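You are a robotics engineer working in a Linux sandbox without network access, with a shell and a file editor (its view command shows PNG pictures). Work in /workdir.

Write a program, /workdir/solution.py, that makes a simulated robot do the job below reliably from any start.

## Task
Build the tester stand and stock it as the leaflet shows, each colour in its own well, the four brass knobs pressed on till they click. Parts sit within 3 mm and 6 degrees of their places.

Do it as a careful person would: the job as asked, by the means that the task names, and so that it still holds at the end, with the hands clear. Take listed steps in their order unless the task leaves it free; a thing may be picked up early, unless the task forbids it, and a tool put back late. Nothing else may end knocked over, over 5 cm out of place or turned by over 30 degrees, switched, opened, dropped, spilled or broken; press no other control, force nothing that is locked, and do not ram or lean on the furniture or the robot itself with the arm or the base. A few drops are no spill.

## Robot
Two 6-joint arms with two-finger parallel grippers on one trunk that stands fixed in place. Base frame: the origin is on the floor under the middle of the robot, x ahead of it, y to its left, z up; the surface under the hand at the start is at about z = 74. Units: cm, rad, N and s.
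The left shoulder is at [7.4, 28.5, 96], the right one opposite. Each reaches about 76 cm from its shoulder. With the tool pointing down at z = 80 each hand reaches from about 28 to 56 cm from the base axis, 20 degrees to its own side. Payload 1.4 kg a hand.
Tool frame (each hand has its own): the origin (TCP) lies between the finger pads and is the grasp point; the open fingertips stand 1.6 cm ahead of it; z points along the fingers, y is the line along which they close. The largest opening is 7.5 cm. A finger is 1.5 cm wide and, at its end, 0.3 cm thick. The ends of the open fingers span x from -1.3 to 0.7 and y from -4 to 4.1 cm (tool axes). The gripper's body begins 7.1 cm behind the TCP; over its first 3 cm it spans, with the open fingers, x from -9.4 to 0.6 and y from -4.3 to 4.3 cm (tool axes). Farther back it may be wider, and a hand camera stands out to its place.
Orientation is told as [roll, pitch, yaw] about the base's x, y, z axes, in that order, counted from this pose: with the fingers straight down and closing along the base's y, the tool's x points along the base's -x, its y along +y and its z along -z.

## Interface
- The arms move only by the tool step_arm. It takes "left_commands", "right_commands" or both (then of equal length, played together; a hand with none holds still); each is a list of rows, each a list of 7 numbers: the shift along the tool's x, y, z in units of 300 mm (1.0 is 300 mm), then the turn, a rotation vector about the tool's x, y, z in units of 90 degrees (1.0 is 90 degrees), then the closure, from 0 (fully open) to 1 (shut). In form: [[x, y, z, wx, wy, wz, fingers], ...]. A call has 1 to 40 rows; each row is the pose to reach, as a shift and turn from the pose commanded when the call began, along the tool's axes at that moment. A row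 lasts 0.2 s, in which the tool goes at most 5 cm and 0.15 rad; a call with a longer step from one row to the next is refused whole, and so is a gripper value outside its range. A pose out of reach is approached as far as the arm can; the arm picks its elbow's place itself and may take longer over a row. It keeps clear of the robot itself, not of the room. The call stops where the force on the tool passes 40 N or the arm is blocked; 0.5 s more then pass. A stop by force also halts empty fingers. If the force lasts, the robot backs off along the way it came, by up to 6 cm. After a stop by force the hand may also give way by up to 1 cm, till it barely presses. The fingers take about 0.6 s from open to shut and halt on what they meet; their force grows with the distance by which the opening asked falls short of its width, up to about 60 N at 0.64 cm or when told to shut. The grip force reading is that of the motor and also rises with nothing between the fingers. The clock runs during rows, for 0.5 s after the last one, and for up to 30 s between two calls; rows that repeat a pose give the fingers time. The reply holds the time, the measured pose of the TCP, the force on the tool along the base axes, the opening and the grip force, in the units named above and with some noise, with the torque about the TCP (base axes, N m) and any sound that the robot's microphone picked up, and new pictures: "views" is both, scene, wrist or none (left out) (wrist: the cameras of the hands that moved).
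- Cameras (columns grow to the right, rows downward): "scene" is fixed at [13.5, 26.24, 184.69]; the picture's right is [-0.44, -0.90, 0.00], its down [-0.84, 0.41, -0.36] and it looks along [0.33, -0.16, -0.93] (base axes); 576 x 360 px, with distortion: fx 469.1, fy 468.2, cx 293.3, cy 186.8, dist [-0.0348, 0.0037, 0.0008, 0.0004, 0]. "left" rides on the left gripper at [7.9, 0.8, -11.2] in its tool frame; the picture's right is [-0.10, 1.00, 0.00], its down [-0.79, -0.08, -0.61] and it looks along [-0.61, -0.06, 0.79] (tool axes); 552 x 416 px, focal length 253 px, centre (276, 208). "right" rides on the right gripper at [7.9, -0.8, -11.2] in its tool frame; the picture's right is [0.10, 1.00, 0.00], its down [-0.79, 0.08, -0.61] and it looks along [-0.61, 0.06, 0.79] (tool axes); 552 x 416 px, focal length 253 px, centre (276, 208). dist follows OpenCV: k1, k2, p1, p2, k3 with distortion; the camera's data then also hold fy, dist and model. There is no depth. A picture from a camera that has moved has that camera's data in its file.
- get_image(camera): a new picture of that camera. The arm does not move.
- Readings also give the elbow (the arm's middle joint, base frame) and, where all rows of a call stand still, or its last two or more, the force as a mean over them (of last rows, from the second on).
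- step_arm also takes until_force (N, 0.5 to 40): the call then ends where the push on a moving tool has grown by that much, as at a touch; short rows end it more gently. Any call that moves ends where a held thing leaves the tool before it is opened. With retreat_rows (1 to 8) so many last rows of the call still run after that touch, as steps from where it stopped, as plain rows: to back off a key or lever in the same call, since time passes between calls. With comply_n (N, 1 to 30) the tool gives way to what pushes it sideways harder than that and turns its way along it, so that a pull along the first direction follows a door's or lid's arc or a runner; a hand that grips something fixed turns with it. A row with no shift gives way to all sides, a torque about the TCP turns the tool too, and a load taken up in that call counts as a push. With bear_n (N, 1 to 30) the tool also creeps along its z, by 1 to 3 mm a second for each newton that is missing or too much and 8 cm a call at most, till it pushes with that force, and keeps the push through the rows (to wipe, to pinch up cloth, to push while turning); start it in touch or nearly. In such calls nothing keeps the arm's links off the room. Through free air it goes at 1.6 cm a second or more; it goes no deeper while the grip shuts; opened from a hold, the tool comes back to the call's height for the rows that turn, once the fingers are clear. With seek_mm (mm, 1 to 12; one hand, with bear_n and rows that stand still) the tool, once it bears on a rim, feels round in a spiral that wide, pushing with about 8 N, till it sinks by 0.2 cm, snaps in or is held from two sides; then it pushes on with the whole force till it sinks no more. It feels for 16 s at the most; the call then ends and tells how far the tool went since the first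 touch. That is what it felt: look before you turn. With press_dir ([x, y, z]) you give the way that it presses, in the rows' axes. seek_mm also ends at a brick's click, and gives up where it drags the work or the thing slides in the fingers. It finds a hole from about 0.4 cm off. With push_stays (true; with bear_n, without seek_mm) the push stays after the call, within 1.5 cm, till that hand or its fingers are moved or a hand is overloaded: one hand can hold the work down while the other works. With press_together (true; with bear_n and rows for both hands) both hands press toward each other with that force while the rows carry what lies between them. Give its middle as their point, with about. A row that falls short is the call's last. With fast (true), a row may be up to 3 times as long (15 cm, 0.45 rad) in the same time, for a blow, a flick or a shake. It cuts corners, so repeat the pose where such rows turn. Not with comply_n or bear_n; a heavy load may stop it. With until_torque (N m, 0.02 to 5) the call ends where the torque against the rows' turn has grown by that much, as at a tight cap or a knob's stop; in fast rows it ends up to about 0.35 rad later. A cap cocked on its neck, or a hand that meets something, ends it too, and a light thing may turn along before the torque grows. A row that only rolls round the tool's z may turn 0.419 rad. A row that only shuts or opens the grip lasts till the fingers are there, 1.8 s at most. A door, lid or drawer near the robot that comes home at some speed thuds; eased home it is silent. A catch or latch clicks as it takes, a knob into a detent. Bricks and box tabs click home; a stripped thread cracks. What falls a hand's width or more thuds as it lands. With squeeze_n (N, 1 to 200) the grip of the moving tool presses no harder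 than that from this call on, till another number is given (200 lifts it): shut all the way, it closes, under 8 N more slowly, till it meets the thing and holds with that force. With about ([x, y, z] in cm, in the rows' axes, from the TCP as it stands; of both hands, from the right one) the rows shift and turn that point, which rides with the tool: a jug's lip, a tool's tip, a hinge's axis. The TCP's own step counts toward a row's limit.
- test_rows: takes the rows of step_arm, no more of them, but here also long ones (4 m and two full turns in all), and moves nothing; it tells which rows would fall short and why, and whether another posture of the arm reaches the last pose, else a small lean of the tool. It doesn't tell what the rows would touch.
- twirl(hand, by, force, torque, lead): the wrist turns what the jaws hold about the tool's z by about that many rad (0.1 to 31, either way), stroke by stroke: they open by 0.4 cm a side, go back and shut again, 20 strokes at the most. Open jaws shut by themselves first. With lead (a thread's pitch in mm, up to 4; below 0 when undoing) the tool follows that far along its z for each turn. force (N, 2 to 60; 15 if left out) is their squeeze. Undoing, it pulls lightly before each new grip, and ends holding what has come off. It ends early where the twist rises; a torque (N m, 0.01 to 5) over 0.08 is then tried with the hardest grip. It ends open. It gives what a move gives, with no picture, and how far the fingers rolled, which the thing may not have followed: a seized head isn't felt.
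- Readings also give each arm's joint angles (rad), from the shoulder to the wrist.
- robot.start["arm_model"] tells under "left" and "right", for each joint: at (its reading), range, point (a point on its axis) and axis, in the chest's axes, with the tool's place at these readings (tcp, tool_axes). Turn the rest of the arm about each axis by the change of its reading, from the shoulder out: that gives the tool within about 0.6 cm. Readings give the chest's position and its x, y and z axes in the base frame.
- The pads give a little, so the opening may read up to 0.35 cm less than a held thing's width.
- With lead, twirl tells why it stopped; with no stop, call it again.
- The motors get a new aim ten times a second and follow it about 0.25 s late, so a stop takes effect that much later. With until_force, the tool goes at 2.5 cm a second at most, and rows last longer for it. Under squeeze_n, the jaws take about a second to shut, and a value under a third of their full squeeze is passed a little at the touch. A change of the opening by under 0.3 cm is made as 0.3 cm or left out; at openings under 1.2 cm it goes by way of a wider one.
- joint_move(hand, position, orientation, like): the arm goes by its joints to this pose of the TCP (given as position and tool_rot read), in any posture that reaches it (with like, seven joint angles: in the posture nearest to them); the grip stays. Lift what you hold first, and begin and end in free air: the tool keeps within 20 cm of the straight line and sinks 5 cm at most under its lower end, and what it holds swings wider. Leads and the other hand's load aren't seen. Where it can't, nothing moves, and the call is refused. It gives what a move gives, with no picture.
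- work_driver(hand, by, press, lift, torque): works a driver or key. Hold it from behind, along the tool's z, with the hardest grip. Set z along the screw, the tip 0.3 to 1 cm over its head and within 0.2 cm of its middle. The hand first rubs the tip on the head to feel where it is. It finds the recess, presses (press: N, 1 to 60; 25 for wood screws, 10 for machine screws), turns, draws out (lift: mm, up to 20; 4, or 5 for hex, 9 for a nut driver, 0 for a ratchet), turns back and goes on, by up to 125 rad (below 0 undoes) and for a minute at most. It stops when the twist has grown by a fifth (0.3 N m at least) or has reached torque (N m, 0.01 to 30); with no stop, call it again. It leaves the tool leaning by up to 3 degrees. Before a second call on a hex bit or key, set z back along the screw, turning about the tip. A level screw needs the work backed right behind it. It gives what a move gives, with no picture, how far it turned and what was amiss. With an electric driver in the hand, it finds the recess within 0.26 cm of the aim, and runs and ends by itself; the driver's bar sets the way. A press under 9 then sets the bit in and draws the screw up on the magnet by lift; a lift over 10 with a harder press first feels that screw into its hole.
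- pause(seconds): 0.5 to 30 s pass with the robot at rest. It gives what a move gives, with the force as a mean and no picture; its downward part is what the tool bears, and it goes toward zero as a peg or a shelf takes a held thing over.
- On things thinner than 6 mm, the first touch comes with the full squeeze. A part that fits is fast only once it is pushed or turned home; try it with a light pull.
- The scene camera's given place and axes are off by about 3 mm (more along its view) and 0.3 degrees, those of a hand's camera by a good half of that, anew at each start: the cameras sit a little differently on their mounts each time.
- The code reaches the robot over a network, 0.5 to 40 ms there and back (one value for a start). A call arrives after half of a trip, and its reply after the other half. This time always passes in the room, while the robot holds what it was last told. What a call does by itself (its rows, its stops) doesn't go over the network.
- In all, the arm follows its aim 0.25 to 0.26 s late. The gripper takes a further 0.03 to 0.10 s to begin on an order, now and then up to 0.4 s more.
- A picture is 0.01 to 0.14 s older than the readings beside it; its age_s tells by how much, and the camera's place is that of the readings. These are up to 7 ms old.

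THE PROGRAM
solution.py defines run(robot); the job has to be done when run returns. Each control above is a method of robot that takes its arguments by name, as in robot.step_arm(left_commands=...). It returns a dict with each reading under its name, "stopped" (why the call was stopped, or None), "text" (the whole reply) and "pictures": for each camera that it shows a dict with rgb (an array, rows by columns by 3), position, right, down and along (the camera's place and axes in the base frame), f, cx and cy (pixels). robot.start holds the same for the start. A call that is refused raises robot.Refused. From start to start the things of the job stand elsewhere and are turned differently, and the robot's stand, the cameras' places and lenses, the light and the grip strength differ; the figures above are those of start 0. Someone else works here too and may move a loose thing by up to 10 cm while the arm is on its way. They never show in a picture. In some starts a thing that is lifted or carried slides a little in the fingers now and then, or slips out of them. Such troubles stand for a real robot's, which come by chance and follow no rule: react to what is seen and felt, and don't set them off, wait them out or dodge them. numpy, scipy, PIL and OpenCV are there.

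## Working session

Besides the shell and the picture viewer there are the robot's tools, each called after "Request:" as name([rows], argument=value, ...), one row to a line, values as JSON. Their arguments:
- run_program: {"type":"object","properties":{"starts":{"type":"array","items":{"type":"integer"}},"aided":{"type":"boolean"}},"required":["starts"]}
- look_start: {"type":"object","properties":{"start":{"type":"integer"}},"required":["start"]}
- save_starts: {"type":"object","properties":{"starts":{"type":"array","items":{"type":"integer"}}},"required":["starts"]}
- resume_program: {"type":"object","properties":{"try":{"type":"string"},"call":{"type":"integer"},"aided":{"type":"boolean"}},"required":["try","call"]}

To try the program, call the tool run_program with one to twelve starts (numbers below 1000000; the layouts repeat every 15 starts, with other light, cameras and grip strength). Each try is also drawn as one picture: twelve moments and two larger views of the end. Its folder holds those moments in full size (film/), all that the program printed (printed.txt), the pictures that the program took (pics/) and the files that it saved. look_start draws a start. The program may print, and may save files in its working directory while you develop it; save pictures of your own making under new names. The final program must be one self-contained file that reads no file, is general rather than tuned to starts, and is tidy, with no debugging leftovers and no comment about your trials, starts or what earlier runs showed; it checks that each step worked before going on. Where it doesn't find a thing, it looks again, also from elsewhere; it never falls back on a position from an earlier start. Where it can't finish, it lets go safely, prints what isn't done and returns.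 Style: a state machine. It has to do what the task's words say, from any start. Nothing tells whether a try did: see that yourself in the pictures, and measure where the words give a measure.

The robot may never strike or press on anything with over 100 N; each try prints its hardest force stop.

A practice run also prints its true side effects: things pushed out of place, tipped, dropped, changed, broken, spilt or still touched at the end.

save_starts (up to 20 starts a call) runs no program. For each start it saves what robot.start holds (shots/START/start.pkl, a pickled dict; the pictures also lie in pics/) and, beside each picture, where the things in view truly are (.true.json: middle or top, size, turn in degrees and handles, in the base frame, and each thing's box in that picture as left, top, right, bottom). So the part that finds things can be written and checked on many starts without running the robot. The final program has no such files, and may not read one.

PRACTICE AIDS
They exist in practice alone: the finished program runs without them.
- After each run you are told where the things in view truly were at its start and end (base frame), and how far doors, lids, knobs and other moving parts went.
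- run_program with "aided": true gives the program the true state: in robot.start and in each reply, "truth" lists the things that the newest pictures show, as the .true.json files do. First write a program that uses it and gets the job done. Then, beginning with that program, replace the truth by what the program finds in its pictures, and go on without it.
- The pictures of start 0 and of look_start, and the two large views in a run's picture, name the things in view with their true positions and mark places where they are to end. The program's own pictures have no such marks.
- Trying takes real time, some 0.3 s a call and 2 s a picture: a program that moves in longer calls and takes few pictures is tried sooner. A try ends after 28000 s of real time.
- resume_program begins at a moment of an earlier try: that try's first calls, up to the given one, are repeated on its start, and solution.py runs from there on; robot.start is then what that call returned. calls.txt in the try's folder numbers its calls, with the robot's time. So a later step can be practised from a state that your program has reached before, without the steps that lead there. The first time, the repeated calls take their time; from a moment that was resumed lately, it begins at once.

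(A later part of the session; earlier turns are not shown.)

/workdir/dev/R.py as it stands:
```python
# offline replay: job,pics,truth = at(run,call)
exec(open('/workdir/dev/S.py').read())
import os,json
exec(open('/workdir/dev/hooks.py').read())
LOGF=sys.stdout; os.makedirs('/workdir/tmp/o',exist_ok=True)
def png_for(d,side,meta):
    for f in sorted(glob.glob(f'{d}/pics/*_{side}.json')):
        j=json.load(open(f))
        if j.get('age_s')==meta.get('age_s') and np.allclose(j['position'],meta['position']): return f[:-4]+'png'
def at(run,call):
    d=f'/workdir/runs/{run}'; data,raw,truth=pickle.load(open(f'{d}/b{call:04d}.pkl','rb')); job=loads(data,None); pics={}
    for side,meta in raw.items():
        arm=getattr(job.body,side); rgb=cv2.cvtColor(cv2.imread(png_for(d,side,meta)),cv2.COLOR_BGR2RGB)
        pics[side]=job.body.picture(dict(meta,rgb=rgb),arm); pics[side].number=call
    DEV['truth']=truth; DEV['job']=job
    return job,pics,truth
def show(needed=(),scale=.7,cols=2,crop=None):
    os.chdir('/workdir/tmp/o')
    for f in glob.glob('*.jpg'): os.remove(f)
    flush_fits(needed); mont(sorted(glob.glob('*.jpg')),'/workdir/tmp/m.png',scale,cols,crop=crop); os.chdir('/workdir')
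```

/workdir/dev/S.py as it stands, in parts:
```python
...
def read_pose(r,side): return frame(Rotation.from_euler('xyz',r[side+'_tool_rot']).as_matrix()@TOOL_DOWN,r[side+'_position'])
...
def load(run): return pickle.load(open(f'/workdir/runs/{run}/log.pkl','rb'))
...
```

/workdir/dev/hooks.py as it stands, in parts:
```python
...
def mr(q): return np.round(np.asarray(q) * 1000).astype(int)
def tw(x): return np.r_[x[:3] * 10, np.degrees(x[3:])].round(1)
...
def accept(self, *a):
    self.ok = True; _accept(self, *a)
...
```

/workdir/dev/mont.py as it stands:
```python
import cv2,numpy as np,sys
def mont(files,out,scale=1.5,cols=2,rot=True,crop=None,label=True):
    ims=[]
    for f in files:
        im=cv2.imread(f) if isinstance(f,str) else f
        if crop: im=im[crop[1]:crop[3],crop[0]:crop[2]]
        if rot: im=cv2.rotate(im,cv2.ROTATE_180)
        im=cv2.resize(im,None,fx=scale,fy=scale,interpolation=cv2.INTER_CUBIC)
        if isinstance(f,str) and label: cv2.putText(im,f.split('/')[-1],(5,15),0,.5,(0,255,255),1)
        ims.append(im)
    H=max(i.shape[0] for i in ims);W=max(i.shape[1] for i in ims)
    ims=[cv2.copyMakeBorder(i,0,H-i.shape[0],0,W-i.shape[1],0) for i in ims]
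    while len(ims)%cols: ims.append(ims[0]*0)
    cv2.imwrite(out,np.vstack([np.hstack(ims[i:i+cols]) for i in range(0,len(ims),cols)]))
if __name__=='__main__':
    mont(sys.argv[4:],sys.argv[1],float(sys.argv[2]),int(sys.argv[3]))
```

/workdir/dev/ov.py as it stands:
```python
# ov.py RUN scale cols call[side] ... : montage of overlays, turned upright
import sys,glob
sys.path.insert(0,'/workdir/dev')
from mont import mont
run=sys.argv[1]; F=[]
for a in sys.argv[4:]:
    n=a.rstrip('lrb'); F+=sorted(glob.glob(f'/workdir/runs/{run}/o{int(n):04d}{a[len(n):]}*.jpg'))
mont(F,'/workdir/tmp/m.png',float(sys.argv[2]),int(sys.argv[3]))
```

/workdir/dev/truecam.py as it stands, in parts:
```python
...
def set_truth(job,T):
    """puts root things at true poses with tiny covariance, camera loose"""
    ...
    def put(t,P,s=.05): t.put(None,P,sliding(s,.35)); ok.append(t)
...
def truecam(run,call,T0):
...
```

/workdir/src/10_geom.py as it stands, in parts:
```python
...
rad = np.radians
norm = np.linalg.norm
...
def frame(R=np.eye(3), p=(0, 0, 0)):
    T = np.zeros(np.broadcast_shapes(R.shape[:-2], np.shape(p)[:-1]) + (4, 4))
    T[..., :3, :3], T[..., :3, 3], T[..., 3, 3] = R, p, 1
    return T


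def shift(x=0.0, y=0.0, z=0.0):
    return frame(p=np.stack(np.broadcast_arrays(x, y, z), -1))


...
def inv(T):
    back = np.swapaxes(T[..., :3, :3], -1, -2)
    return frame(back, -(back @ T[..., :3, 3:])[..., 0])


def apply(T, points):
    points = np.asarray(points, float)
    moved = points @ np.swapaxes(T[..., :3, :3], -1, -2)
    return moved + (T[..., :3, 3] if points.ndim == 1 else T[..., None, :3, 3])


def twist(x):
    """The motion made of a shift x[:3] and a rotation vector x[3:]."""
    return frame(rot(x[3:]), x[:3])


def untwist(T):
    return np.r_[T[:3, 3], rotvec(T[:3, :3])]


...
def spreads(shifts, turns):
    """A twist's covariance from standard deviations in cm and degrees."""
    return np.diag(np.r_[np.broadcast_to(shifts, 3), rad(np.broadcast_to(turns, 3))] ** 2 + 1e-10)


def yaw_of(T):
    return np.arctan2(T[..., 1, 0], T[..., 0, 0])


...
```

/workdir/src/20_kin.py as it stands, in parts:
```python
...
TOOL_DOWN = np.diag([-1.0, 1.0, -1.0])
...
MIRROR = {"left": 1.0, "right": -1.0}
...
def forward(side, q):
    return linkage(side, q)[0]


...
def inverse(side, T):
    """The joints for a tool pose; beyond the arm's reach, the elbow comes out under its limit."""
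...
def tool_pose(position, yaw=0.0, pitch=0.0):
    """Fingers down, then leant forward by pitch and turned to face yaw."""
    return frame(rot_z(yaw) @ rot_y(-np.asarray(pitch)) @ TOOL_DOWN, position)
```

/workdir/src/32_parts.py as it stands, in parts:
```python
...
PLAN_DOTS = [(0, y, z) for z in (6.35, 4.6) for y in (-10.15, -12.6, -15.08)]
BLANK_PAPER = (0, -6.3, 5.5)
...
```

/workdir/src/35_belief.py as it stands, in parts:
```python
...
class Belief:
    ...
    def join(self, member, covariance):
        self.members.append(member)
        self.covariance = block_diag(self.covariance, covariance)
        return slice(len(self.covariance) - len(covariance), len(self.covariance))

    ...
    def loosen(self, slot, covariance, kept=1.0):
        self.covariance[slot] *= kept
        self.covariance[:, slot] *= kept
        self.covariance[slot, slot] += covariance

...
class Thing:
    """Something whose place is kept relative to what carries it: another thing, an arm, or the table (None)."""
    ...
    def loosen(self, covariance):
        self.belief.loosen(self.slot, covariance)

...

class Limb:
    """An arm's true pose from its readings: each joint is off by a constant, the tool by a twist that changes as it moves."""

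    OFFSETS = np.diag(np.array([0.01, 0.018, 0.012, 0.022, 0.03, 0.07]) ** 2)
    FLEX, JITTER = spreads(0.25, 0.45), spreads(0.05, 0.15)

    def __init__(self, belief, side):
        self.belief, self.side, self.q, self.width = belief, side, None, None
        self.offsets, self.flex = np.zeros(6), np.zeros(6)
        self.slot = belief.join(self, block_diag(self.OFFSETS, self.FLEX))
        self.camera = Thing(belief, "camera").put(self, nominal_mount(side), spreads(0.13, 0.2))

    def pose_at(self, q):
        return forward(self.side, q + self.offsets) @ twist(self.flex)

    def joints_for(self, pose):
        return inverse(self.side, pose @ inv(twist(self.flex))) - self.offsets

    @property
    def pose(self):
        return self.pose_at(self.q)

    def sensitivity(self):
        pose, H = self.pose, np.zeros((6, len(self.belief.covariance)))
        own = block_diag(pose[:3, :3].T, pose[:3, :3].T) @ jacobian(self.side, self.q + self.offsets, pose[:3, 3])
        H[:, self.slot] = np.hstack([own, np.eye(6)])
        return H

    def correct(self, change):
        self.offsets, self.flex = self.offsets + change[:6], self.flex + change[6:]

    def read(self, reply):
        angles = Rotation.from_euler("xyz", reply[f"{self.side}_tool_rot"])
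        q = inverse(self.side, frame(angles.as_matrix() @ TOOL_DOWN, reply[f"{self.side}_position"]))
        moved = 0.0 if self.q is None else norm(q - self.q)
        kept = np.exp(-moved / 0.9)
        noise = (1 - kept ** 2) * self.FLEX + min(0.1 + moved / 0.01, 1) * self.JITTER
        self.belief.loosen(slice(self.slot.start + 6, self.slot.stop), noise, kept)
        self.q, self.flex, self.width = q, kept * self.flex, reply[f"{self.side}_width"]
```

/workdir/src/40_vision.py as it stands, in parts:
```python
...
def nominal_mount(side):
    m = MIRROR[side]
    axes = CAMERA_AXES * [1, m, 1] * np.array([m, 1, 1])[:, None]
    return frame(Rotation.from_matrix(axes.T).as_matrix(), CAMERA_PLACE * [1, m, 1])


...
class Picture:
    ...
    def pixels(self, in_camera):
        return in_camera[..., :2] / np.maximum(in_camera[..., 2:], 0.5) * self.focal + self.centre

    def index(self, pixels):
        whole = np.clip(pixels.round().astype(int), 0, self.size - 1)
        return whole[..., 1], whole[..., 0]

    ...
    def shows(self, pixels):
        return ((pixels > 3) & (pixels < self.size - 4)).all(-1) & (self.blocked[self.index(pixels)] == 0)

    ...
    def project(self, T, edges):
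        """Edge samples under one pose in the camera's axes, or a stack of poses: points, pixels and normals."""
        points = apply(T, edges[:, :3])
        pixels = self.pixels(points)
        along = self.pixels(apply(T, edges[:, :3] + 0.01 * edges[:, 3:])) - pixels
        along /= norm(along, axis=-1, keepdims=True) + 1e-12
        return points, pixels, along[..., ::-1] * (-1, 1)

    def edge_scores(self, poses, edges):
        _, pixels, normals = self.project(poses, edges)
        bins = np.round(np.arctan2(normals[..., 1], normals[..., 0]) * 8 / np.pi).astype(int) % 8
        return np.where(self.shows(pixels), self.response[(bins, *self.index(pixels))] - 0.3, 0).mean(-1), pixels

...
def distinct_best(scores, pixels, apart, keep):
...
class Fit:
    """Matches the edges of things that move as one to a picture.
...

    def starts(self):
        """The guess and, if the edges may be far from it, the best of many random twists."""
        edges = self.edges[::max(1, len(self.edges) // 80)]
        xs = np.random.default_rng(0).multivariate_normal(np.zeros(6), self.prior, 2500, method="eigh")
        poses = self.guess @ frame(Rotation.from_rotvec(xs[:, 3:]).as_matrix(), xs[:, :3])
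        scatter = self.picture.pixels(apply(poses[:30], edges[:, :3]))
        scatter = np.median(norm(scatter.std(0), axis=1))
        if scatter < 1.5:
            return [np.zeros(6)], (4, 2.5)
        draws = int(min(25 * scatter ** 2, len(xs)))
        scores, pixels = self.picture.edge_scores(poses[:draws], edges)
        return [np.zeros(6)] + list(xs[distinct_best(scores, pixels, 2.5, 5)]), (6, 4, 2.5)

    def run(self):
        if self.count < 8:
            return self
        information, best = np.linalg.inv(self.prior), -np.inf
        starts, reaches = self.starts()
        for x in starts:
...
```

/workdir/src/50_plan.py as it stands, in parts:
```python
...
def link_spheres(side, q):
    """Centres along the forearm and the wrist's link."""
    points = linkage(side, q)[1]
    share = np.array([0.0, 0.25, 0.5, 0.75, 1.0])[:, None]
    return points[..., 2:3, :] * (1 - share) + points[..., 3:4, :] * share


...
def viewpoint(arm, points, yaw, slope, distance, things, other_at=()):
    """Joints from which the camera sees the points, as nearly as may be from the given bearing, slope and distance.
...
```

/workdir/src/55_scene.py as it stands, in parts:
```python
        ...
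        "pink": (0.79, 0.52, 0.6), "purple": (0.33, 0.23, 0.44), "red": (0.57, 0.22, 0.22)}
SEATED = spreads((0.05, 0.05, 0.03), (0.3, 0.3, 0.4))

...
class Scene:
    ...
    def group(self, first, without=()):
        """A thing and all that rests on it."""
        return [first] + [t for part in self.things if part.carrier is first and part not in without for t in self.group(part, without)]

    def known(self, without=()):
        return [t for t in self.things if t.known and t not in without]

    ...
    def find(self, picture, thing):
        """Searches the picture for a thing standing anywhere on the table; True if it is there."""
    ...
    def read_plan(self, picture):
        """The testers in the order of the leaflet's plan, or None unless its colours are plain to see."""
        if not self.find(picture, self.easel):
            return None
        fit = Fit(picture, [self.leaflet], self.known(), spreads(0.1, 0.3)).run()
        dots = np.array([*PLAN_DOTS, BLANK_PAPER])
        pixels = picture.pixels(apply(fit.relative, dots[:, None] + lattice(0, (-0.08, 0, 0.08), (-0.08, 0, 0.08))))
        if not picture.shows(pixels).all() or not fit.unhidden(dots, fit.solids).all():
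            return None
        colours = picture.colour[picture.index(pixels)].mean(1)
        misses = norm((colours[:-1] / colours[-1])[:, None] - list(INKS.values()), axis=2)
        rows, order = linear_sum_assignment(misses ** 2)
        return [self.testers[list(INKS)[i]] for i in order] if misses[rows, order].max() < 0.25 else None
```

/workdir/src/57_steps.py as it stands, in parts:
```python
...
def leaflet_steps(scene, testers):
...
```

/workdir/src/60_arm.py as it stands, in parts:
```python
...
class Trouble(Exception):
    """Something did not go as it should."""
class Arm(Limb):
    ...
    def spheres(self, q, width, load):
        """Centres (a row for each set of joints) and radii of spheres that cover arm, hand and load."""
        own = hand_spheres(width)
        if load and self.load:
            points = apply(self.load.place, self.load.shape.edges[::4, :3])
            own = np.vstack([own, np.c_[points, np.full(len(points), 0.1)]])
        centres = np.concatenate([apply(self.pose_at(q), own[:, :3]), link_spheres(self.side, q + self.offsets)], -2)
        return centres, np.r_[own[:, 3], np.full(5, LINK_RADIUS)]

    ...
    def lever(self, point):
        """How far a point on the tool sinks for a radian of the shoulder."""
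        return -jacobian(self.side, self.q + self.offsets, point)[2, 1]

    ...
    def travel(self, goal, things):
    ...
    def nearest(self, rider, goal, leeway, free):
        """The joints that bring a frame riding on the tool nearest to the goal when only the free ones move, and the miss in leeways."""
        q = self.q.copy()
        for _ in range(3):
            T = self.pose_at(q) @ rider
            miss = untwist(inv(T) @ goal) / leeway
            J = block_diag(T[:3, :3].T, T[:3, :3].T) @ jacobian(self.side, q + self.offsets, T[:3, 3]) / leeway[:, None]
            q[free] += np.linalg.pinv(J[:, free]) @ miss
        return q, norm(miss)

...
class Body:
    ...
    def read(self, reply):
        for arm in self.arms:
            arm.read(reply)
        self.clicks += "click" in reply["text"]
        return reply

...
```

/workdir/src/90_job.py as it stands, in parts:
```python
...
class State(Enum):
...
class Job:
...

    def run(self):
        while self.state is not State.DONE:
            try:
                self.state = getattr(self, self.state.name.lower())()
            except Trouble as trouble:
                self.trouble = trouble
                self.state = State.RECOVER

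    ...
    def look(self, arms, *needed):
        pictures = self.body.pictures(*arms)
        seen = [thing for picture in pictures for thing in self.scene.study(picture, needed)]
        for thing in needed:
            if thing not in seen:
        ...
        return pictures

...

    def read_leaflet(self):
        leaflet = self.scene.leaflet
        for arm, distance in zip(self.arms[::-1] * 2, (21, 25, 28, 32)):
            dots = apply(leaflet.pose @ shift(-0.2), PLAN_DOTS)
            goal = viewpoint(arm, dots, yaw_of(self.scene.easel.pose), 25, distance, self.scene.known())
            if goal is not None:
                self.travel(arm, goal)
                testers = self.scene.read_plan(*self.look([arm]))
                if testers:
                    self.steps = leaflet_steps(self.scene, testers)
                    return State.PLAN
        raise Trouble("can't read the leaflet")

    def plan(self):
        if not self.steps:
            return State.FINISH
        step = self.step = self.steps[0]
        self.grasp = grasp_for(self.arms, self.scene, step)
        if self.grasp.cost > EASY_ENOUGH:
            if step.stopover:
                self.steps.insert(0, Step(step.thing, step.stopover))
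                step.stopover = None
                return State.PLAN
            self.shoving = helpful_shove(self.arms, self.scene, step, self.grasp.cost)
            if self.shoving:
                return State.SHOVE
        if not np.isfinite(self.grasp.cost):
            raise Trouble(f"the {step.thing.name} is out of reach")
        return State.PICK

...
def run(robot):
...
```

```bash
cd /workdir && cat > tmp/t2.py <<'EOF'
exec(open('dev/truecam.py').read())
job,P,T0=at('009_start6',5); ok=set_truth(job,T0); pic=P['left']
for rep in range(2):
  for t in ok:
    f=Fit(pic,job.scene.group(t),job.scene.known())
    if f.count>60:
        f.run()
        if f.share>t.shape.crisp+.03 and f.surprise<5: f.accept()
show(scale=1,cols=1)
EOF
python3 tmp/t2.py
```

```text
   pic c5 l: base 0.99/357/4.1; slotted 0.98/269/0.8; plain s 0.99/279/0.9; rack 0.85/482/0.6; tray 0.89/196/1.6; base 0.99/357/2.6; slotted 0.97/269/0.4; plain s 0.99/279/0.6; rack 0.85/481/0.2; tray 0.89/196/0.2
```

View /workdir/tmp/m.png

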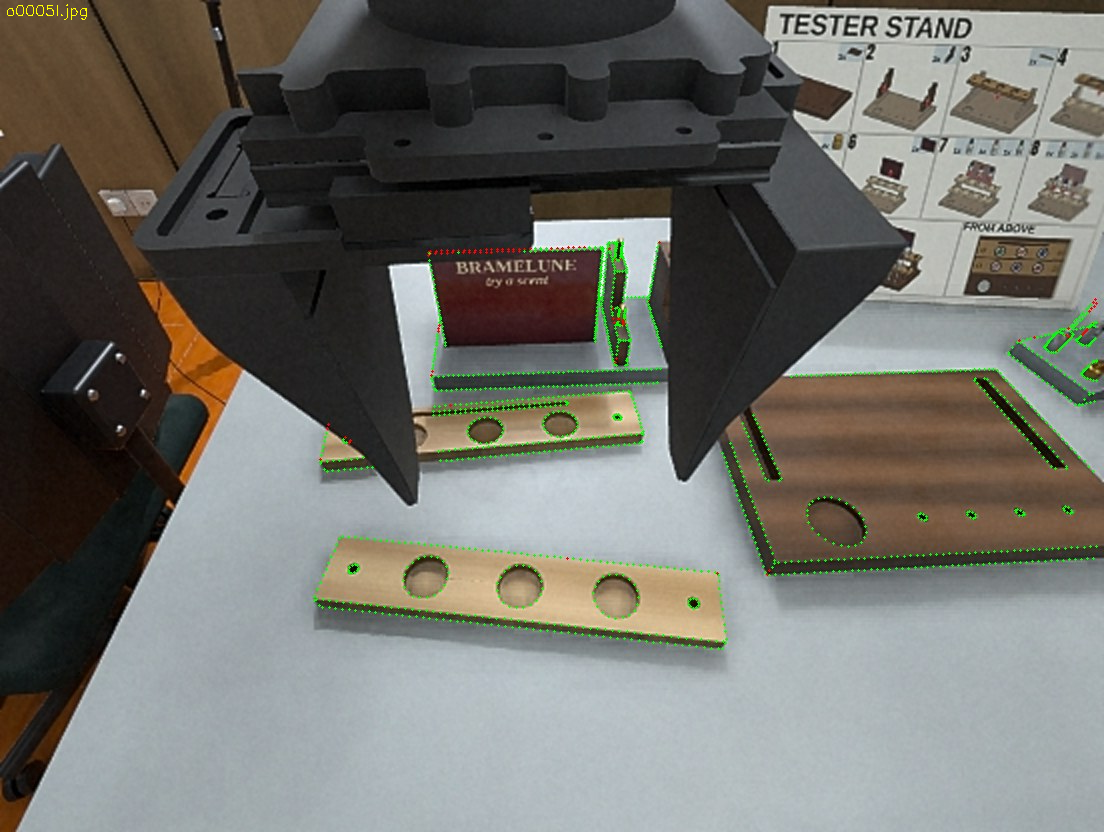

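```bash
cd /workdir && cat tmp/common.py; cat > tmp/t.py <<'EOF'
exec(open('dev/S.py').read())
C=pickle.load(open('tmp/cams007.pkl','rb'))
for s in range(12):
    L=load(f'007_start{s}'); P=[(l,side) for l in L for side in l['r'].get('pictures',{})]
    for sd in('left','right'):
        print(s,sd[0],end=' ')
        for (l,side),(cam,cov,ok) in zip(P,C[s]):
            if side!=sd or not ok: continue
            T=read_pose(l['r'],side); x=untwist(inv(T)@cam@inv(nominal_mount(side))); print(l['tag'][:1],'%3.0f%4.0f%4.0f |%5.1f%5.1f%5.1f '%(*x[:3]*10,*np.degrees(x[3:])),end=' ')
        print()
EOF
python3 tmp/t.py
```

```text
exec(open('dev/S.py').read()); exec(open('dev/meas.py').read())
import json
def truths(s):
    seen={}
    for f in glob.glob(f'shots/{s}/pics/*.true.json'):
        d=json.load(open(f)); d=d if isinstance(d,list) else d.get('things',d)
        for t in d: seen[(t['name'],tuple(t['centre']))]=t
    return list(seen.values())
def pics_of(L,tags=None,sig=[.01,.02,.015,.025,.035,.07]):
    out=[]
    for l in L:
        for side,d in l['r'].get('pictures',{}).items():
            if side=='scene' or (tags and l['tag'] not in tags): continue
            cam=cam_pose(d); q=l['q'][side]
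            pic=Picture(d,cam,qcov(side,q,cam,sig)+spreads(.2,.3)); pic.block_gripper(nominal_mount(side),l['r'][side+'_width'],side); pic.side=side; pic.tag=l['tag']; pic.q=q; out.append(pic)
    return out
0 l n   1  -2   0 |  0.4  1.0 -1.9  f   1  -3   0 |  0.4  1.3 -2.0  b   3   2   1 | -0.2  1.3 -1.8  b   1  -3   0 |  0.4  1.2 -1.9  
0 r n   5  -1  -5 | -0.0 -1.6 -3.1  f   3  -3  -7 |  0.0 -1.2 -3.0  b   4   3  -4 | -0.2 -1.3 -3.0  l  -1   0  -4 | -0.7 -0.4 -2.9  
1 l n   3  -3  -5 |  0.4 -1.1 -5.7  f   1  -0  -7 |  0.3 -0.7 -5.6  b   3  -5  -3 |  0.6 -0.4 -5.6  b   2  -1  -5 |  0.6 -0.7 -5.7  
1 r n  -0  -2  -5 |  0.4 -1.4 -1.1  f   0  -0  -6 |  0.2 -1.1 -1.1  b   1   2  -6 |  0.1 -1.3 -1.3  l  -2   1  -7 | -0.8 -0.5 -1.1  
2 l n   4   1  -2 | -1.7 -0.3  2.8  f   2   2  -3 | -1.1  0.3  2.8  b   2  -0  -0 | -1.6 -0.9  3.2  b   4   0  -2 | -1.6 -0.1  2.9  
2 r n   0  -0   1 | -0.9  1.1 -2.9  f   1  -1   1 | -0.8  1.4 -2.7  b   1  -6   1 | -0.2  1.5 -3.1  
3 l n   2   0   0 |  0.6  1.7  2.4  f   3  -0   1 |  0.3  1.9  2.2  b   1   8   2 | -0.2  2.1  2.7  b   2   1   0 |  0.5  2.0  2.2  
3 r n   2  -2  -4 |  0.9 -0.2 -1.7  f   1  -1  -4 |  0.8 -0.1 -1.6  b   1  -0  -3 |  1.0 -0.5 -1.9  l  -1  -1  -2 |  0.0  0.1 -1.9  
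4 l n   0   3  -8 |  0.3 -2.5 -1.9  f  -4   3  -7 |  0.7 -1.7 -2.0  b   3  -4  -8 |  0.7 -2.0 -1.9  b  -1   3  -9 |  0.3 -2.2 -1.9  
4 r n   3   1  -6 |  1.0 -4.4  1.5  f  -8  -1 -12 |  0.3 -2.6  1.4  b   1  13  -8 | -0.3 -4.3  1.9  l -11   7  -8 | -1.2 -1.9  2.1  
5 l n   3   1  -3 | -2.3 -0.3 -1.2  f   1   3  -5 | -1.8  0.2 -1.2  b   1   1  -2 | -2.1 -1.1 -1.0  b   3   1  -4 | -2.4 -0.2 -1.3  
5 r n  -1  -4  -1 |  0.5 -1.3 -0.1  f  -2  -3  -2 |  0.6 -1.2  0.2  b  -1  -0  -1 |  0.4 -1.3  0.1  l  -3   0  -1 | -0.4 -0.9  0.0  
6 l n   3  -4   7 |  0.7  7.7 -1.3  b   5  20  11 | -2.2  7.9 -0.2  b   6  -4   9 |  0.4  8.0 -1.3  
6 r n   3  -1  -5 | -0.6 -0.5  2.9  f   2  -1  -6 | -0.4 -0.3  2.9  b   4   0  -3 | -0.6 -0.1  2.7  
7 l n   4  -2  -1 | -0.8 -0.5 -5.4  f   2  -1  -5 | -0.8  0.1 -5.4  b   2  -2  -1 | -0.9 -0.6 -5.4  b   3  -2  -3 | -0.8 -0.4 -5.4  
7 r n  -2  -1  -2 | -0.2 -0.7  6.8  f  -2   0  -4 | -0.0 -0.5  6.9  b   1   2  -2 | -0.0 -0.4  6.7  
8 l n  -0   0  -4 | -0.2 -0.6  0.5  f  -1   1  -5 |  0.1 -0.2  0.4  b   1  -0  -4 | -0.5 -0.4  0.6  b  -1   1  -4 | -0.1 -0.4  0.4  
8 r n   2   1   4 | -0.9  1.3 -1.3  f   3  -1   5 | -0.7  1.6 -1.3  b   1  -4   5 |  0.1  1.8 -1.6  l   5  -2   6 | -0.3  1.2 -2.1  
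9 l n   3   1  -1 | -2.2  0.1  2.3  b  -0   1   1 | -1.9 -0.5  2.4  b   1   2  -2 | -2.0  0.6  2.2  
9 r n  -1  -5  -3 |  1.8 -0.5  3.8  f  -1  -2  -4 |  1.6 -0.2  3.9  b  -0  -1  -3 |  1.8 -1.0  3.7  
10 l n   3  -1  -5 | -1.3 -0.5  2.3  f   0   0  -7 | -0.8  0.2  2.6  b   1  -2  -3 | -1.2 -0.8  2.5  b   2  -1  -6 | -1.2 -0.3  2.5  
10 r n  -0  -3   1 |  1.2  2.2 -0.5  f   1  -2   3 |  1.2  2.5 -0.4  b   1  -9   3 |  2.1  1.4 -0.9  l   5  -3   5 |  1.0  1.6 -1.3  
11 l n   2   0   4 |  0.9  3.6  1.0  f   7  -3   5 |  0.6  3.7  0.8  b   5  12   4 | -0.7  3.8  1.7  b   4  -1   4 |  0.8  3.8  1.0  
11 r n   5   0   3 |  0.5  5.1 -2.2  f   8  -2   5 |  0.7  5.4 -2.3  b   5 -14   5 |  2.8  4.9 -3.2  l  12  -9   9 |  1.7  4.7 -3.9  
```

```bash
cd /workdir && cat > tmp/err1.py <<'EOF'
exec(open('dev/truecam.py').read())
from scipy.optimize import least_squares
C=pickle.load(open('tmp/cams007.pkl','rb')); D={}
for s in range(12):
    L=load(f'007_start{s}'); P=[(l,side) for l in L for side in l['r'].get('pictures',{})]
    for (l,side),(cam,cov,ok) in zip(P,C[s]):
        if ok: D.setdefault((s,side),[]).append((inverse(side,read_pose(l['r'],side)),cam@inv(nominal_mount(side))))
T0=at('009_start6',5)[2]
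for c in (8,12,14,16):
    for side,(q,true,pred,n) in truecam('009_start6',c,T0).items():
        if n: D[6,side].append((q,true))
pickle.dump(D,open('tmp/errD.pkl','wb'))
EOF
python3 tmp/err1.py; cat > tmp/err2.py <<'EOF'
exec(open('dev/S.py').read())
from scipy.optimize import least_squares
D=pickle.load(open('tmp/errD.pkl','rb')); W=np.r_[[1/.12]*3,[1/rad(.2)]*3]
def fit(k,sd,st,stool=.13):
    side=k[1]
    def res(x,raw=False):
        r=np.array([untwist(inv(frame(p=x[6:9])@forward(side,q+x[:6])@twist(x[9:]))@T) for q,T in D[k]])
        return r if raw else np.r_[(r*W).ravel(),x[:6]/sd,x[6:9]/st,x[9:12]/stool,x[12:]/rad(.2)]
    x=least_squares(res,np.zeros(15)).x; return x,res(x,True)
for st in (.01,3):
    R=[]
    for k in D:
        x,r=fit(k,np.array([.03,.04,.04,.06,.04,.07]),st); R.append(r)
        if st>1: print(k[0],k[1][0],mr(x[:6]),x[6:9].round(1),'res',tw(np.sqrt((r**2).mean(0))))
    print(st,tw(np.sqrt((np.vstack(R)**2).mean(0))))
EOF
python3 tmp/err2.py
```

```text
Traceback (most recent call last):
  File "/workdir/tmp/err2.py", line 15, in <module>
    print(st,tw(np.sqrt((np.vstack(R)**2).mean(0))))
             ^^
NameError: name 'tw' is not defined
```

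```bash
cd /workdir && echo "def mr(q): return np.round(np.asarray(q) * 1000).astype(int)
def tw(x): return np.r_[x[:3] * 10, np.degrees(x[3:])].round(1)" >> dev/S.py; python3 tmp/err2.py
```

```text
0.01 [1.2 2.8 1.1 0.2 0.4 0.2]
0 r [ -5   5 -37  11  -6 -58] [-1.1  0.1 -0.5] res [0.6 0.5 1.2 0.3 0.4 0.1]
0 l [ -4  -5  12  15   7 -38] [0.6 0.2 0.1] res [0.5 0.3 0.8 0.1 0.1 0. ]
1 r [  9   0   3 -21   5 -13] [-0.6 -0.3  0.5] res [0.5 0.6 0.5 0.3 0.4 0.1]
1 l [ 15   5  -6 -13  13 -84] [-0.9  0.   0.3] res [0.5 0.5 0.9 0.1 0.2 0.1]
2 r [ -6  -5  12  16 -15 -55] [0.6 0.1 0.1] res [0.  0.1 0.4 0.1 0.1 0.1]
2 l [ -9   1  -9   9 -31  42] [-0.4 -0.3 -0.1] res [0.6 1.1 0.7 0.2 0.3 0.1]
3 r [  7   2 -13  12  13 -25] [-0.2 -0.  -0. ] res [0.4 0.5 0.6 0.3 0.2 0.2]
3 l [  8 -11  17  28  10  47] [ 0.9 -0.2  0.1] res [0.1 0.7 0.5 0.1 0.1 0.1]
4 r [  8   4 -81  16   9  33] [-1.7 -0.3 -1.3] res [2.  2.  1.2 0.4 1.1 0.1]
4 l [-10   7 -29 -11   1 -41] [-1.   0.8  0.1] res [0.6 0.7 1.1 0.2 0.3 0.1]
5 r [  8   2 -20  -1  10   6] [-0.4 -0.4 -0.4] res [0.3 0.3 0.5 0.3 0.2 0.2]
5 l [ -6  -1  -3   5 -41 -25] [-0.3 -0.2  0.2] res [0.6 1.  0.7 0.2 0.2 0.1]
6 r [ 1  4 -8  1 -7 51] [-0.5 -0.4  0.1] res [0.4 0.7 1.2 0.1 0.3 0.1]
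6 l [21 12 59 78 18 -4] [ 3.1 -0.3  0.9] res [1.4 0.9 1.8 0.2 0.6 0.1]
7 r [  1   7   9 -24  -1 119] [-0.4 -0.6  0.7] res [0.4 0.6 1.  0.2 0.1 0.1]
7 l [  3  -8   4   1 -14 -91] [-0.3 -0.1  0. ] res [0.7 0.4 1.  0.1 0.2 0. ]
8 r [ -6   2  -3  28 -13 -31] [ 0.5  0.1 -0.4] res [0.4 0.7 0.2 0.1 0.3 0.2]
8 l [-6  1  2 -7 -4  3] [-0.2  0.2  0.5] res [0.5 0.5 0.6 0.2 0.2 0.1]
9 r [ 11   5   3 -12  34  76] [-0.3 -0.4  0.5] res [0.1 0.5 0.8 0.2 0.2 0.1]
9 l [ -7   4 -10  12 -38  33] [-0.2 -0.4 -0.1] res [0.6 0.5 0.7 0.1 0.2 0.1]
10 r [21 -2 11 33 30  8] [ 1.2 -0.4  0.1] res [0.4 0.5 0.6 0.2 0.2 0.2]
10 l [ -4   3  -5  -1 -22  39] [-0.5 -0.5  0.4] res [0.6 0.9 1.1 0.2 0.3 0.1]
11 r [  5   0  26  70  15 -39] [1.9 0.2 0.2] res [0.6 0.5 0.5 0.2 0.2 0.3]
11 l [ -4 -15  45  36  12  13] [1.7 0.1 0.4] res [0.6 1.1 0.4 0.1 0.1 0.2]
3 [0.7 0.8 0.9 0.2 0.3 0.1]
```

```bash
cd /workdir && cat >> tmp/err2.py <<'EOF'
X={k:fit(k,np.array([.03,.04,.04,.06,.04,.07]),3)[0] for k in D}
def eps(p):
    out=[]
    for (s,side),x in X.items():
        q=inverse(side,tool_pose((p[0],MIRROR[side]*p[1],p[2]),0,p[3])); out.append(x[6:9]+(forward(side,q+x[:6])@twist(x[9:]))[:3,3]-forward(side,q)[:3,3])
    return np.array(out)
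r=least_squares(lambda p:(eps(p)-eps(p).mean(0)).ravel(),[35,30,90,0]); print(r.x,eps(r.x).mean(0),eps(r.x).std(0))
for p in([35,30,90,0],[40,30,85,0],[30,30,96,0],[40,25,90,.2]): print(p,eps(p).mean(0),eps(p).std(0))
print(mr(np.array(list(X.values()))[:,:6].std(0)))
EOF
python3 tmp/err2.py | tail -6
```

```text
[42.12 28.43 93.51 -0.05] [-0.2  -0.06  0.2 ] [0.17 0.13 0.15]
[35, 30, 90, 0] [-0.2  -0.08  0.19] [0.25 0.16 0.15]
[40, 30, 85, 0] [-0.2  -0.07  0.19] [0.3  0.14 0.15]
[30, 30, 96, 0] [-0.2  -0.09  0.19] [0.19 0.19 0.16]
[40, 25, 90, 0.2] [-0.2  -0.03  0.13] [0.25 0.2  0.29]
[ 9  6 26 25 19 50]
```

```bash
cd /workdir && python3 - <<'EOF'
p='/workdir/src/35_belief.py'; s=open(p).read()
a=s.index("class Limb:")
s=s[:a]+'''class Limb:
    """An arm's true pose from its readings.

    Each joint is off by a constant and the whole arm by a shift, which about cancel for a hand over the middle of the table.
    The tool is also off by a twist that changes as the arm moves.
    """

    OFFSETS = np.array([0.012, 0.012, 0.035, 0.038, 0.024, 0.06])
    FLEX, JITTER = spreads(0.17, 0.42), spreads(0.04, 0.12)

    def __init__(self, belief, side):
        self.belief, self.side, self.q, self.width = belief, side, None, None
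        self.offsets, self.mount, self.flex = np.zeros(6), np.zeros(3), np.zeros(6)
        middle = np.array([40, MIRROR[side] * 29, 94])
        causes = block_diag(np.diag(self.OFFSETS), 0.28 * np.eye(3))
        causes[6:, :6] = -jacobian(side, inverse(side, tool_pose(middle)), middle)[:3] * self.OFFSETS
        self.slot = belief.join(self, block_diag(causes @ causes.T, self.FLEX))
        self.camera = Thing(belief, "camera").put(self, nominal_mount(side), spreads(0.13, 0.2))

    def pose_at(self, q):
        return frame(p=self.mount) @ forward(self.side, q + self.offsets) @ twist(self.flex)

    def joints_for(self, pose):
        return inverse(self.side, frame(p=-self.mount) @ pose @ inv(twist(self.flex))) - self.offsets

    def jacobian(self, q, point):
        return jacobian(self.side, q + self.offsets, point - self.mount)

    @property
    def pose(self):
        return self.pose_at(self.q)

    def sensitivity(self):
        pose, H = self.pose, np.zeros((6, len(self.belief.covariance)))
        to_own = block_diag(pose[:3, :3].T, pose[:3, :3].T)
        H[:, self.slot] = np.hstack([to_own @ self.jacobian(self.q, pose[:3, 3]), to_own[:, :3], np.eye(6)])
        return H

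    def correct(self, change):
        self.offsets, self.mount, self.flex = self.offsets + change[:6], self.mount + change[6:9], self.flex + change[9:]

    def read(self, reply):
        angles = Rotation.from_euler("xyz", reply[f"{self.side}_tool_rot"])
        q = inverse(self.side, frame(angles.as_matrix() @ TOOL_DOWN, reply[f"{self.side}_position"]))
        moved = 0.0 if self.q is None else norm(q - self.q)
        kept = np.exp(-moved / 0.9)
        noise = (1 - kept ** 2) * self.FLEX + min(0.1 + moved / 0.01, 1) * self.JITTER
        self.belief.loosen(slice(self.slot.start + 9, self.slot.stop), noise, kept)
        self.q, self.flex, self.width = q, kept * self.flex, reply[f"{self.side}_width"]
'''
open(p,'w').write(s)
p='/workdir/src/60_arm.py'; s=open(p).read()
s=s.replace("link_spheres(self.side, q + self.offsets)]","link_spheres(self.side, q + self.offsets) + self.mount]")
s=s.replace("jacobian(self.side, self.q + self.offsets, point)","self.jacobian(self.q, point)").replace("jacobian(self.side, q + self.offsets, T[:3, 3])","self.jacobian(q, T[:3, 3])")
open(p,'w').write(s)

p='/workdir/src/40_vision.py'; s=open(p).read()
a=s.index("    def starts(self):"); b=s.index("    def run(self):")
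s=s[:a]+'''    def starts(self):
        """The guess and, if the edges may be far from it, the best of many random twists."""
        def poses_at(xs):
            return self.guess @ frame(Rotation.from_rotvec(xs[:, 3:]).as_matrix(), xs[:, :3])

        edges = self.edges[self.picture.shows(self.picture.project(self.guess, self.edges)[1])]
        edges = edges[::max(1, len(edges) // 70)]
        draws = np.random.default_rng(0).multivariate_normal(np.zeros(6), self.prior, 2400, method="eigh")
        scatter = np.median(norm(self.picture.pixels(apply(poses_at(draws[:30]), edges[:, :3])).std(0), axis=1))
        if scatter < 1.5:
            return [np.zeros(6)], (4, 2.5)
        xs = 1.3 * draws[:int(25 * scatter ** 2)]
        if scatter > 6:
            best = xs[distinct_best(*self.picture.edge_scores(poses_at(xs), edges), 4, 8)]
            xs = (best[:, None] + 0.3 * draws[:200]).reshape(-1, 6)
        return [np.zeros(6)] + list(xs[distinct_best(*self.picture.edge_scores(poses_at(xs), edges), 2.5, 5)]), (6, 4, 2.5)

'''+s[b:]
open(p,'w').write(s)

p='/workdir/src/55_scene.py'; s=open(p).read()
s=s.replace('''        if not self.find(picture, self.easel):
            return None
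''','')
a=s.index("INKS = "); b=s.index("SEATED = ")
s=s[:a]+'''INKS = {"green": (0.25, 0.43, 0.25), "orange": (0.7, 0.42, 0.25), "blue": (0.19, 0.27, 0.52),
        "pink": (0.72, 0.46, 0.55), "purple": (0.29, 0.2, 0.4), "red": (0.52, 0.19, 0.19)}
'''+s[b:]
open(p,'w').write(s)
p='/workdir/src/90_job.py'; s=open(p).read()
a=s.index("    def read_leaflet(self):"); b=s.index("    def plan(self):")
s=s[:a]+'''    def read_leaflet(self):
        scene = self.scene
        for distance, slope in ((22, 25), (25, 35), (21, 15), (30, 30)):
            dots = apply(scene.leaflet.pose @ shift(-0.2), [*PLAN_DOTS, BLANK_PAPER])
            arm = self.body.right if dots[0, 1] < 0 else self.body.left
            goal = viewpoint(arm, dots, yaw_of(scene.easel.pose), slope, distance, scene.known())
            if goal is not None:
                self.travel(arm, goal)
                picture, = self.look([arm])
                testers = scene.read_plan(picture) or scene.find(picture, scene.easel) and scene.read_plan(picture)
                if testers:
                    self.steps = leaflet_steps(scene, testers)
                    return State.PLAN
        raise Trouble("can't read the leaflet")

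'''+s[b:]
open(p,'w').write(s)
EOF
(python3 tmp/dry.py 0 1 2 4 > tmp/a.txt &  python3 tmp/dry.py 6 7 9 11 > tmp/b.txt; wait); cat tmp/a.txt tmp/b.txt | paste - -; python3 dev/build.py stop=18
```

```text
0 [13, 13, 0, 0, 0, 0, 'grorblpipure', 0, 0] []	9
1 [13, 13, 0, 0, 0, 0, 'grorblpipure', 0, 0] []	9
2 [13, 13, 0, 0, 0, 0, 'grorblpipure', 0, 0] []	8
4 [13, 13, 0, 0, 0, 0, 'grorblpipure', 0, 0] []	8
6 [13, 13, 0, 0, 0, 0, 'grorblpipure', 0, 0] [('rack', array([64.47, 26.21])), ('side panel', array([64.35, 14.66])), ('side panel', array([64.41, 20.16])), ('name board', array([63.01, 30.42])), ('slotted shelf', array([52.15, 34.07])), ('plain shelf', array([36.24, 31.23])), ('easel', array([ 70.09, -16.63])), ('leaflet', array([ 70.09, -16.63]))]	8
7 [13, 13, 0, 0, 0, 0, 'grorblpipure', 0, 0] []	9
9 [13, 13, 0, 0, 0, 0, 'grorblpipure', 0, 0] []	8
11 [13, 13, 0, 0, 0, 0, 'grorblpipure', 0, 0] [('base', array([52.27, -7.75])), ('rack', array([66.98, 24.67])), ('side panel', array([67.79, 13.15])), ('side panel', array([67.4 , 18.64])), ('name board', array([65.19, 28.76])), ('slotted shelf', array([50.14, 27.02])), ('plain shelf', array([31.55, 23.57])), ('tray', array([ 61.16, -39.36])), ('knob', array([ 59.73, -32.41])), ('knob', array([ 59.23, -36.88])), ('knob', array([ 58.72, -41.35])), ('knob', array([ 58.21, -45.82])), ('blotter holder', array([ 64.1, -32.9])), ('blotter holder', array([ 63.6 , -37.38])), ('blotter holder', array([ 63.09, -41.85])), ('blotter holder', array([ 62.59, -46.32])), ('easel', array([ 70.54, -18.76])), ('leaflet', array([ 70.54, -18.76])), ('green tester', array([ 31.07, -31.03])), ('orange tester', array([ 49.75, -28.84])), ('blue tester', array([ 28.35, -23.04])), ('pink tester', array([ 47.59, -35.33])), ('purple tester', array([ 38.  ,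 -30.06])), ('red tester', array([ 51.62, -46.34])), ('jar', array([ 41.05, -46.98]))]	8
1871 lines
```

Request:
run_program(starts=[6], aided=true)

```text
start 6: the program ran to its end; ended at 25 s after 10 calls; force stops 0; side effects: none; picture: runs/010_start6/film.png
truly, at the start (base frame, cm): tester stand base middle [45.4, -2.8, 75.2], turned -91.0 degrees; stepped side panel middle [64.0, 20.0, 80.2], turned -91.0 degrees; stepped side panel middle [63.9, 14.5, 80.2], turned -91.0 degrees; plain shelf middle [35.9, 31.2, 74.7], turned -100.0 degrees; slotted shelf middle [51.8, 34.0, 74.7], turned -87.0 degrees; name board middle [62.6, 30.3, 80.6], turned -91.0 degrees; pink tester middle [47.0, -29.7, 78.1], turned 108.0 degrees; purple tester middle [33.3, -22.3, 78.1], turned -101.0 degrees; red tester middle [45.7, -38.5, 78.1], turned 172.0 degrees; green tester middle [33.6, -38.2, 78.1], turned -11.0 degrees; orange tester middle [40.7, -24.4, 78.1], turned 84.0 degrees; blue tester middle [40.0, -30.4, 78.1], turned -36.0 degrees; blotter holder middle [58.2, -26.8, 78.8], turned -79.0 degrees; blotter holder middle [59.0, -31.3, 78.8], turned -79.0 degrees; blotter holder middle [59.9, -35.7, 78.8], turned -79.0 degrees; blotter holder middle [60.8, -40.1, 78.8], turned -79.0 degrees
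truly, at the end (base frame, cm): tester stand base middle [45.4, -2.8, 75.2], turned -91.0 degrees; stepped side panel middle [64.0, 20.0, 80.2], turned -91.0 degrees; stepped side panel middle [63.9, 14.5, 80.2], turned -91.0 degrees; plain shelf middle [35.9, 31.2, 74.7], turned -100.0 degrees; slotted shelf middle [51.8, 34.0, 74.7], turned -87.0 degrees; name board middle [62.6, 30.3, 80.6], turned -91.0 degrees; pink tester middle [47.0, -29.7, 78.1], turned 108.0 degrees; purple tester middle [33.3, -22.3, 78.1], turned -101.0 degrees; red tester middle [45.7, -38.5, 78.1], turned 172.0 degrees; green tester middle [33.6, -38.2, 78.1], turned -11.0 degrees; orange tester middle [40.7, -24.4, 78.1], turned 84.0 degrees; blue tester middle [40.0, -30.4, 78.1], turned -36.0 degrees; blotter holder middle [58.2, -26.8, 78.8], turned -79.0 degrees; blotter holder middle [59.0, -31.3, 78.8], turned -79.0 degrees; blotter holder middle [59.9, -35.7, 78.8], turned -79.0 degrees; blotter holder middle [60.8, -40.1, 78.8], turned -79.0 degrees
py", line 1512, in run
    self.state = getattr(self, self.state.name.lower())()
                 ~~~~~~~~~~~~~~~~~~~~~~~~~~~~~~~~~~~~~~^^
  File "solution.py", line 1844, in state
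    try: nxt = inner(self)
               ~~~~~^^^^^^
  File "solution.py", line 1640, in pick
    self.post_watcher()
    ~~~~~~~~~~~~~~~~~^^
  File "solution.py", line 1546, in post_watcher
    bearing = yaw_of(hold @ TOOL_DOWN)
                     ~~~~~^~~~~~~~~~~
ValueError: matmul: Input operand 1 has a mismatch in its core dimension 0, with gufunc signature (n?,k),(k,m?)->(n?,m?) (size 3 is different from 4)
```

```bash
cd /workdir && ls && wc -l src/*.py dev/*.py
```

```text
dev
pics
runs
shots
solution.py
src
start0
tmp
   110 src/10_geom.py
    72 src/20_kin.py
    94 src/30_shapes.py
    73 src/32_parts.py
   155 src/35_belief.py
   267 src/40_vision.py
   191 src/50_plan.py
   162 src/55_scene.py
   119 src/57_steps.py
   220 src/60_arm.py
   249 src/90_job.py
    20 dev/R.py
    41 dev/S.py
    31 dev/arm1.py
    28 dev/base0.py
    13 dev/build.py
   157 dev/hooks.py
    45 dev/kin.py
    11 dev/lm.py
    10 dev/lx.py
    42 dev/meas.py
    16 dev/mont.py
   207 dev/old_vision.py
     8 dev/ov.py
    33 dev/truecam.py
    64 dev/vis0.py
    31 dev/xarm.py
  2469 total
```

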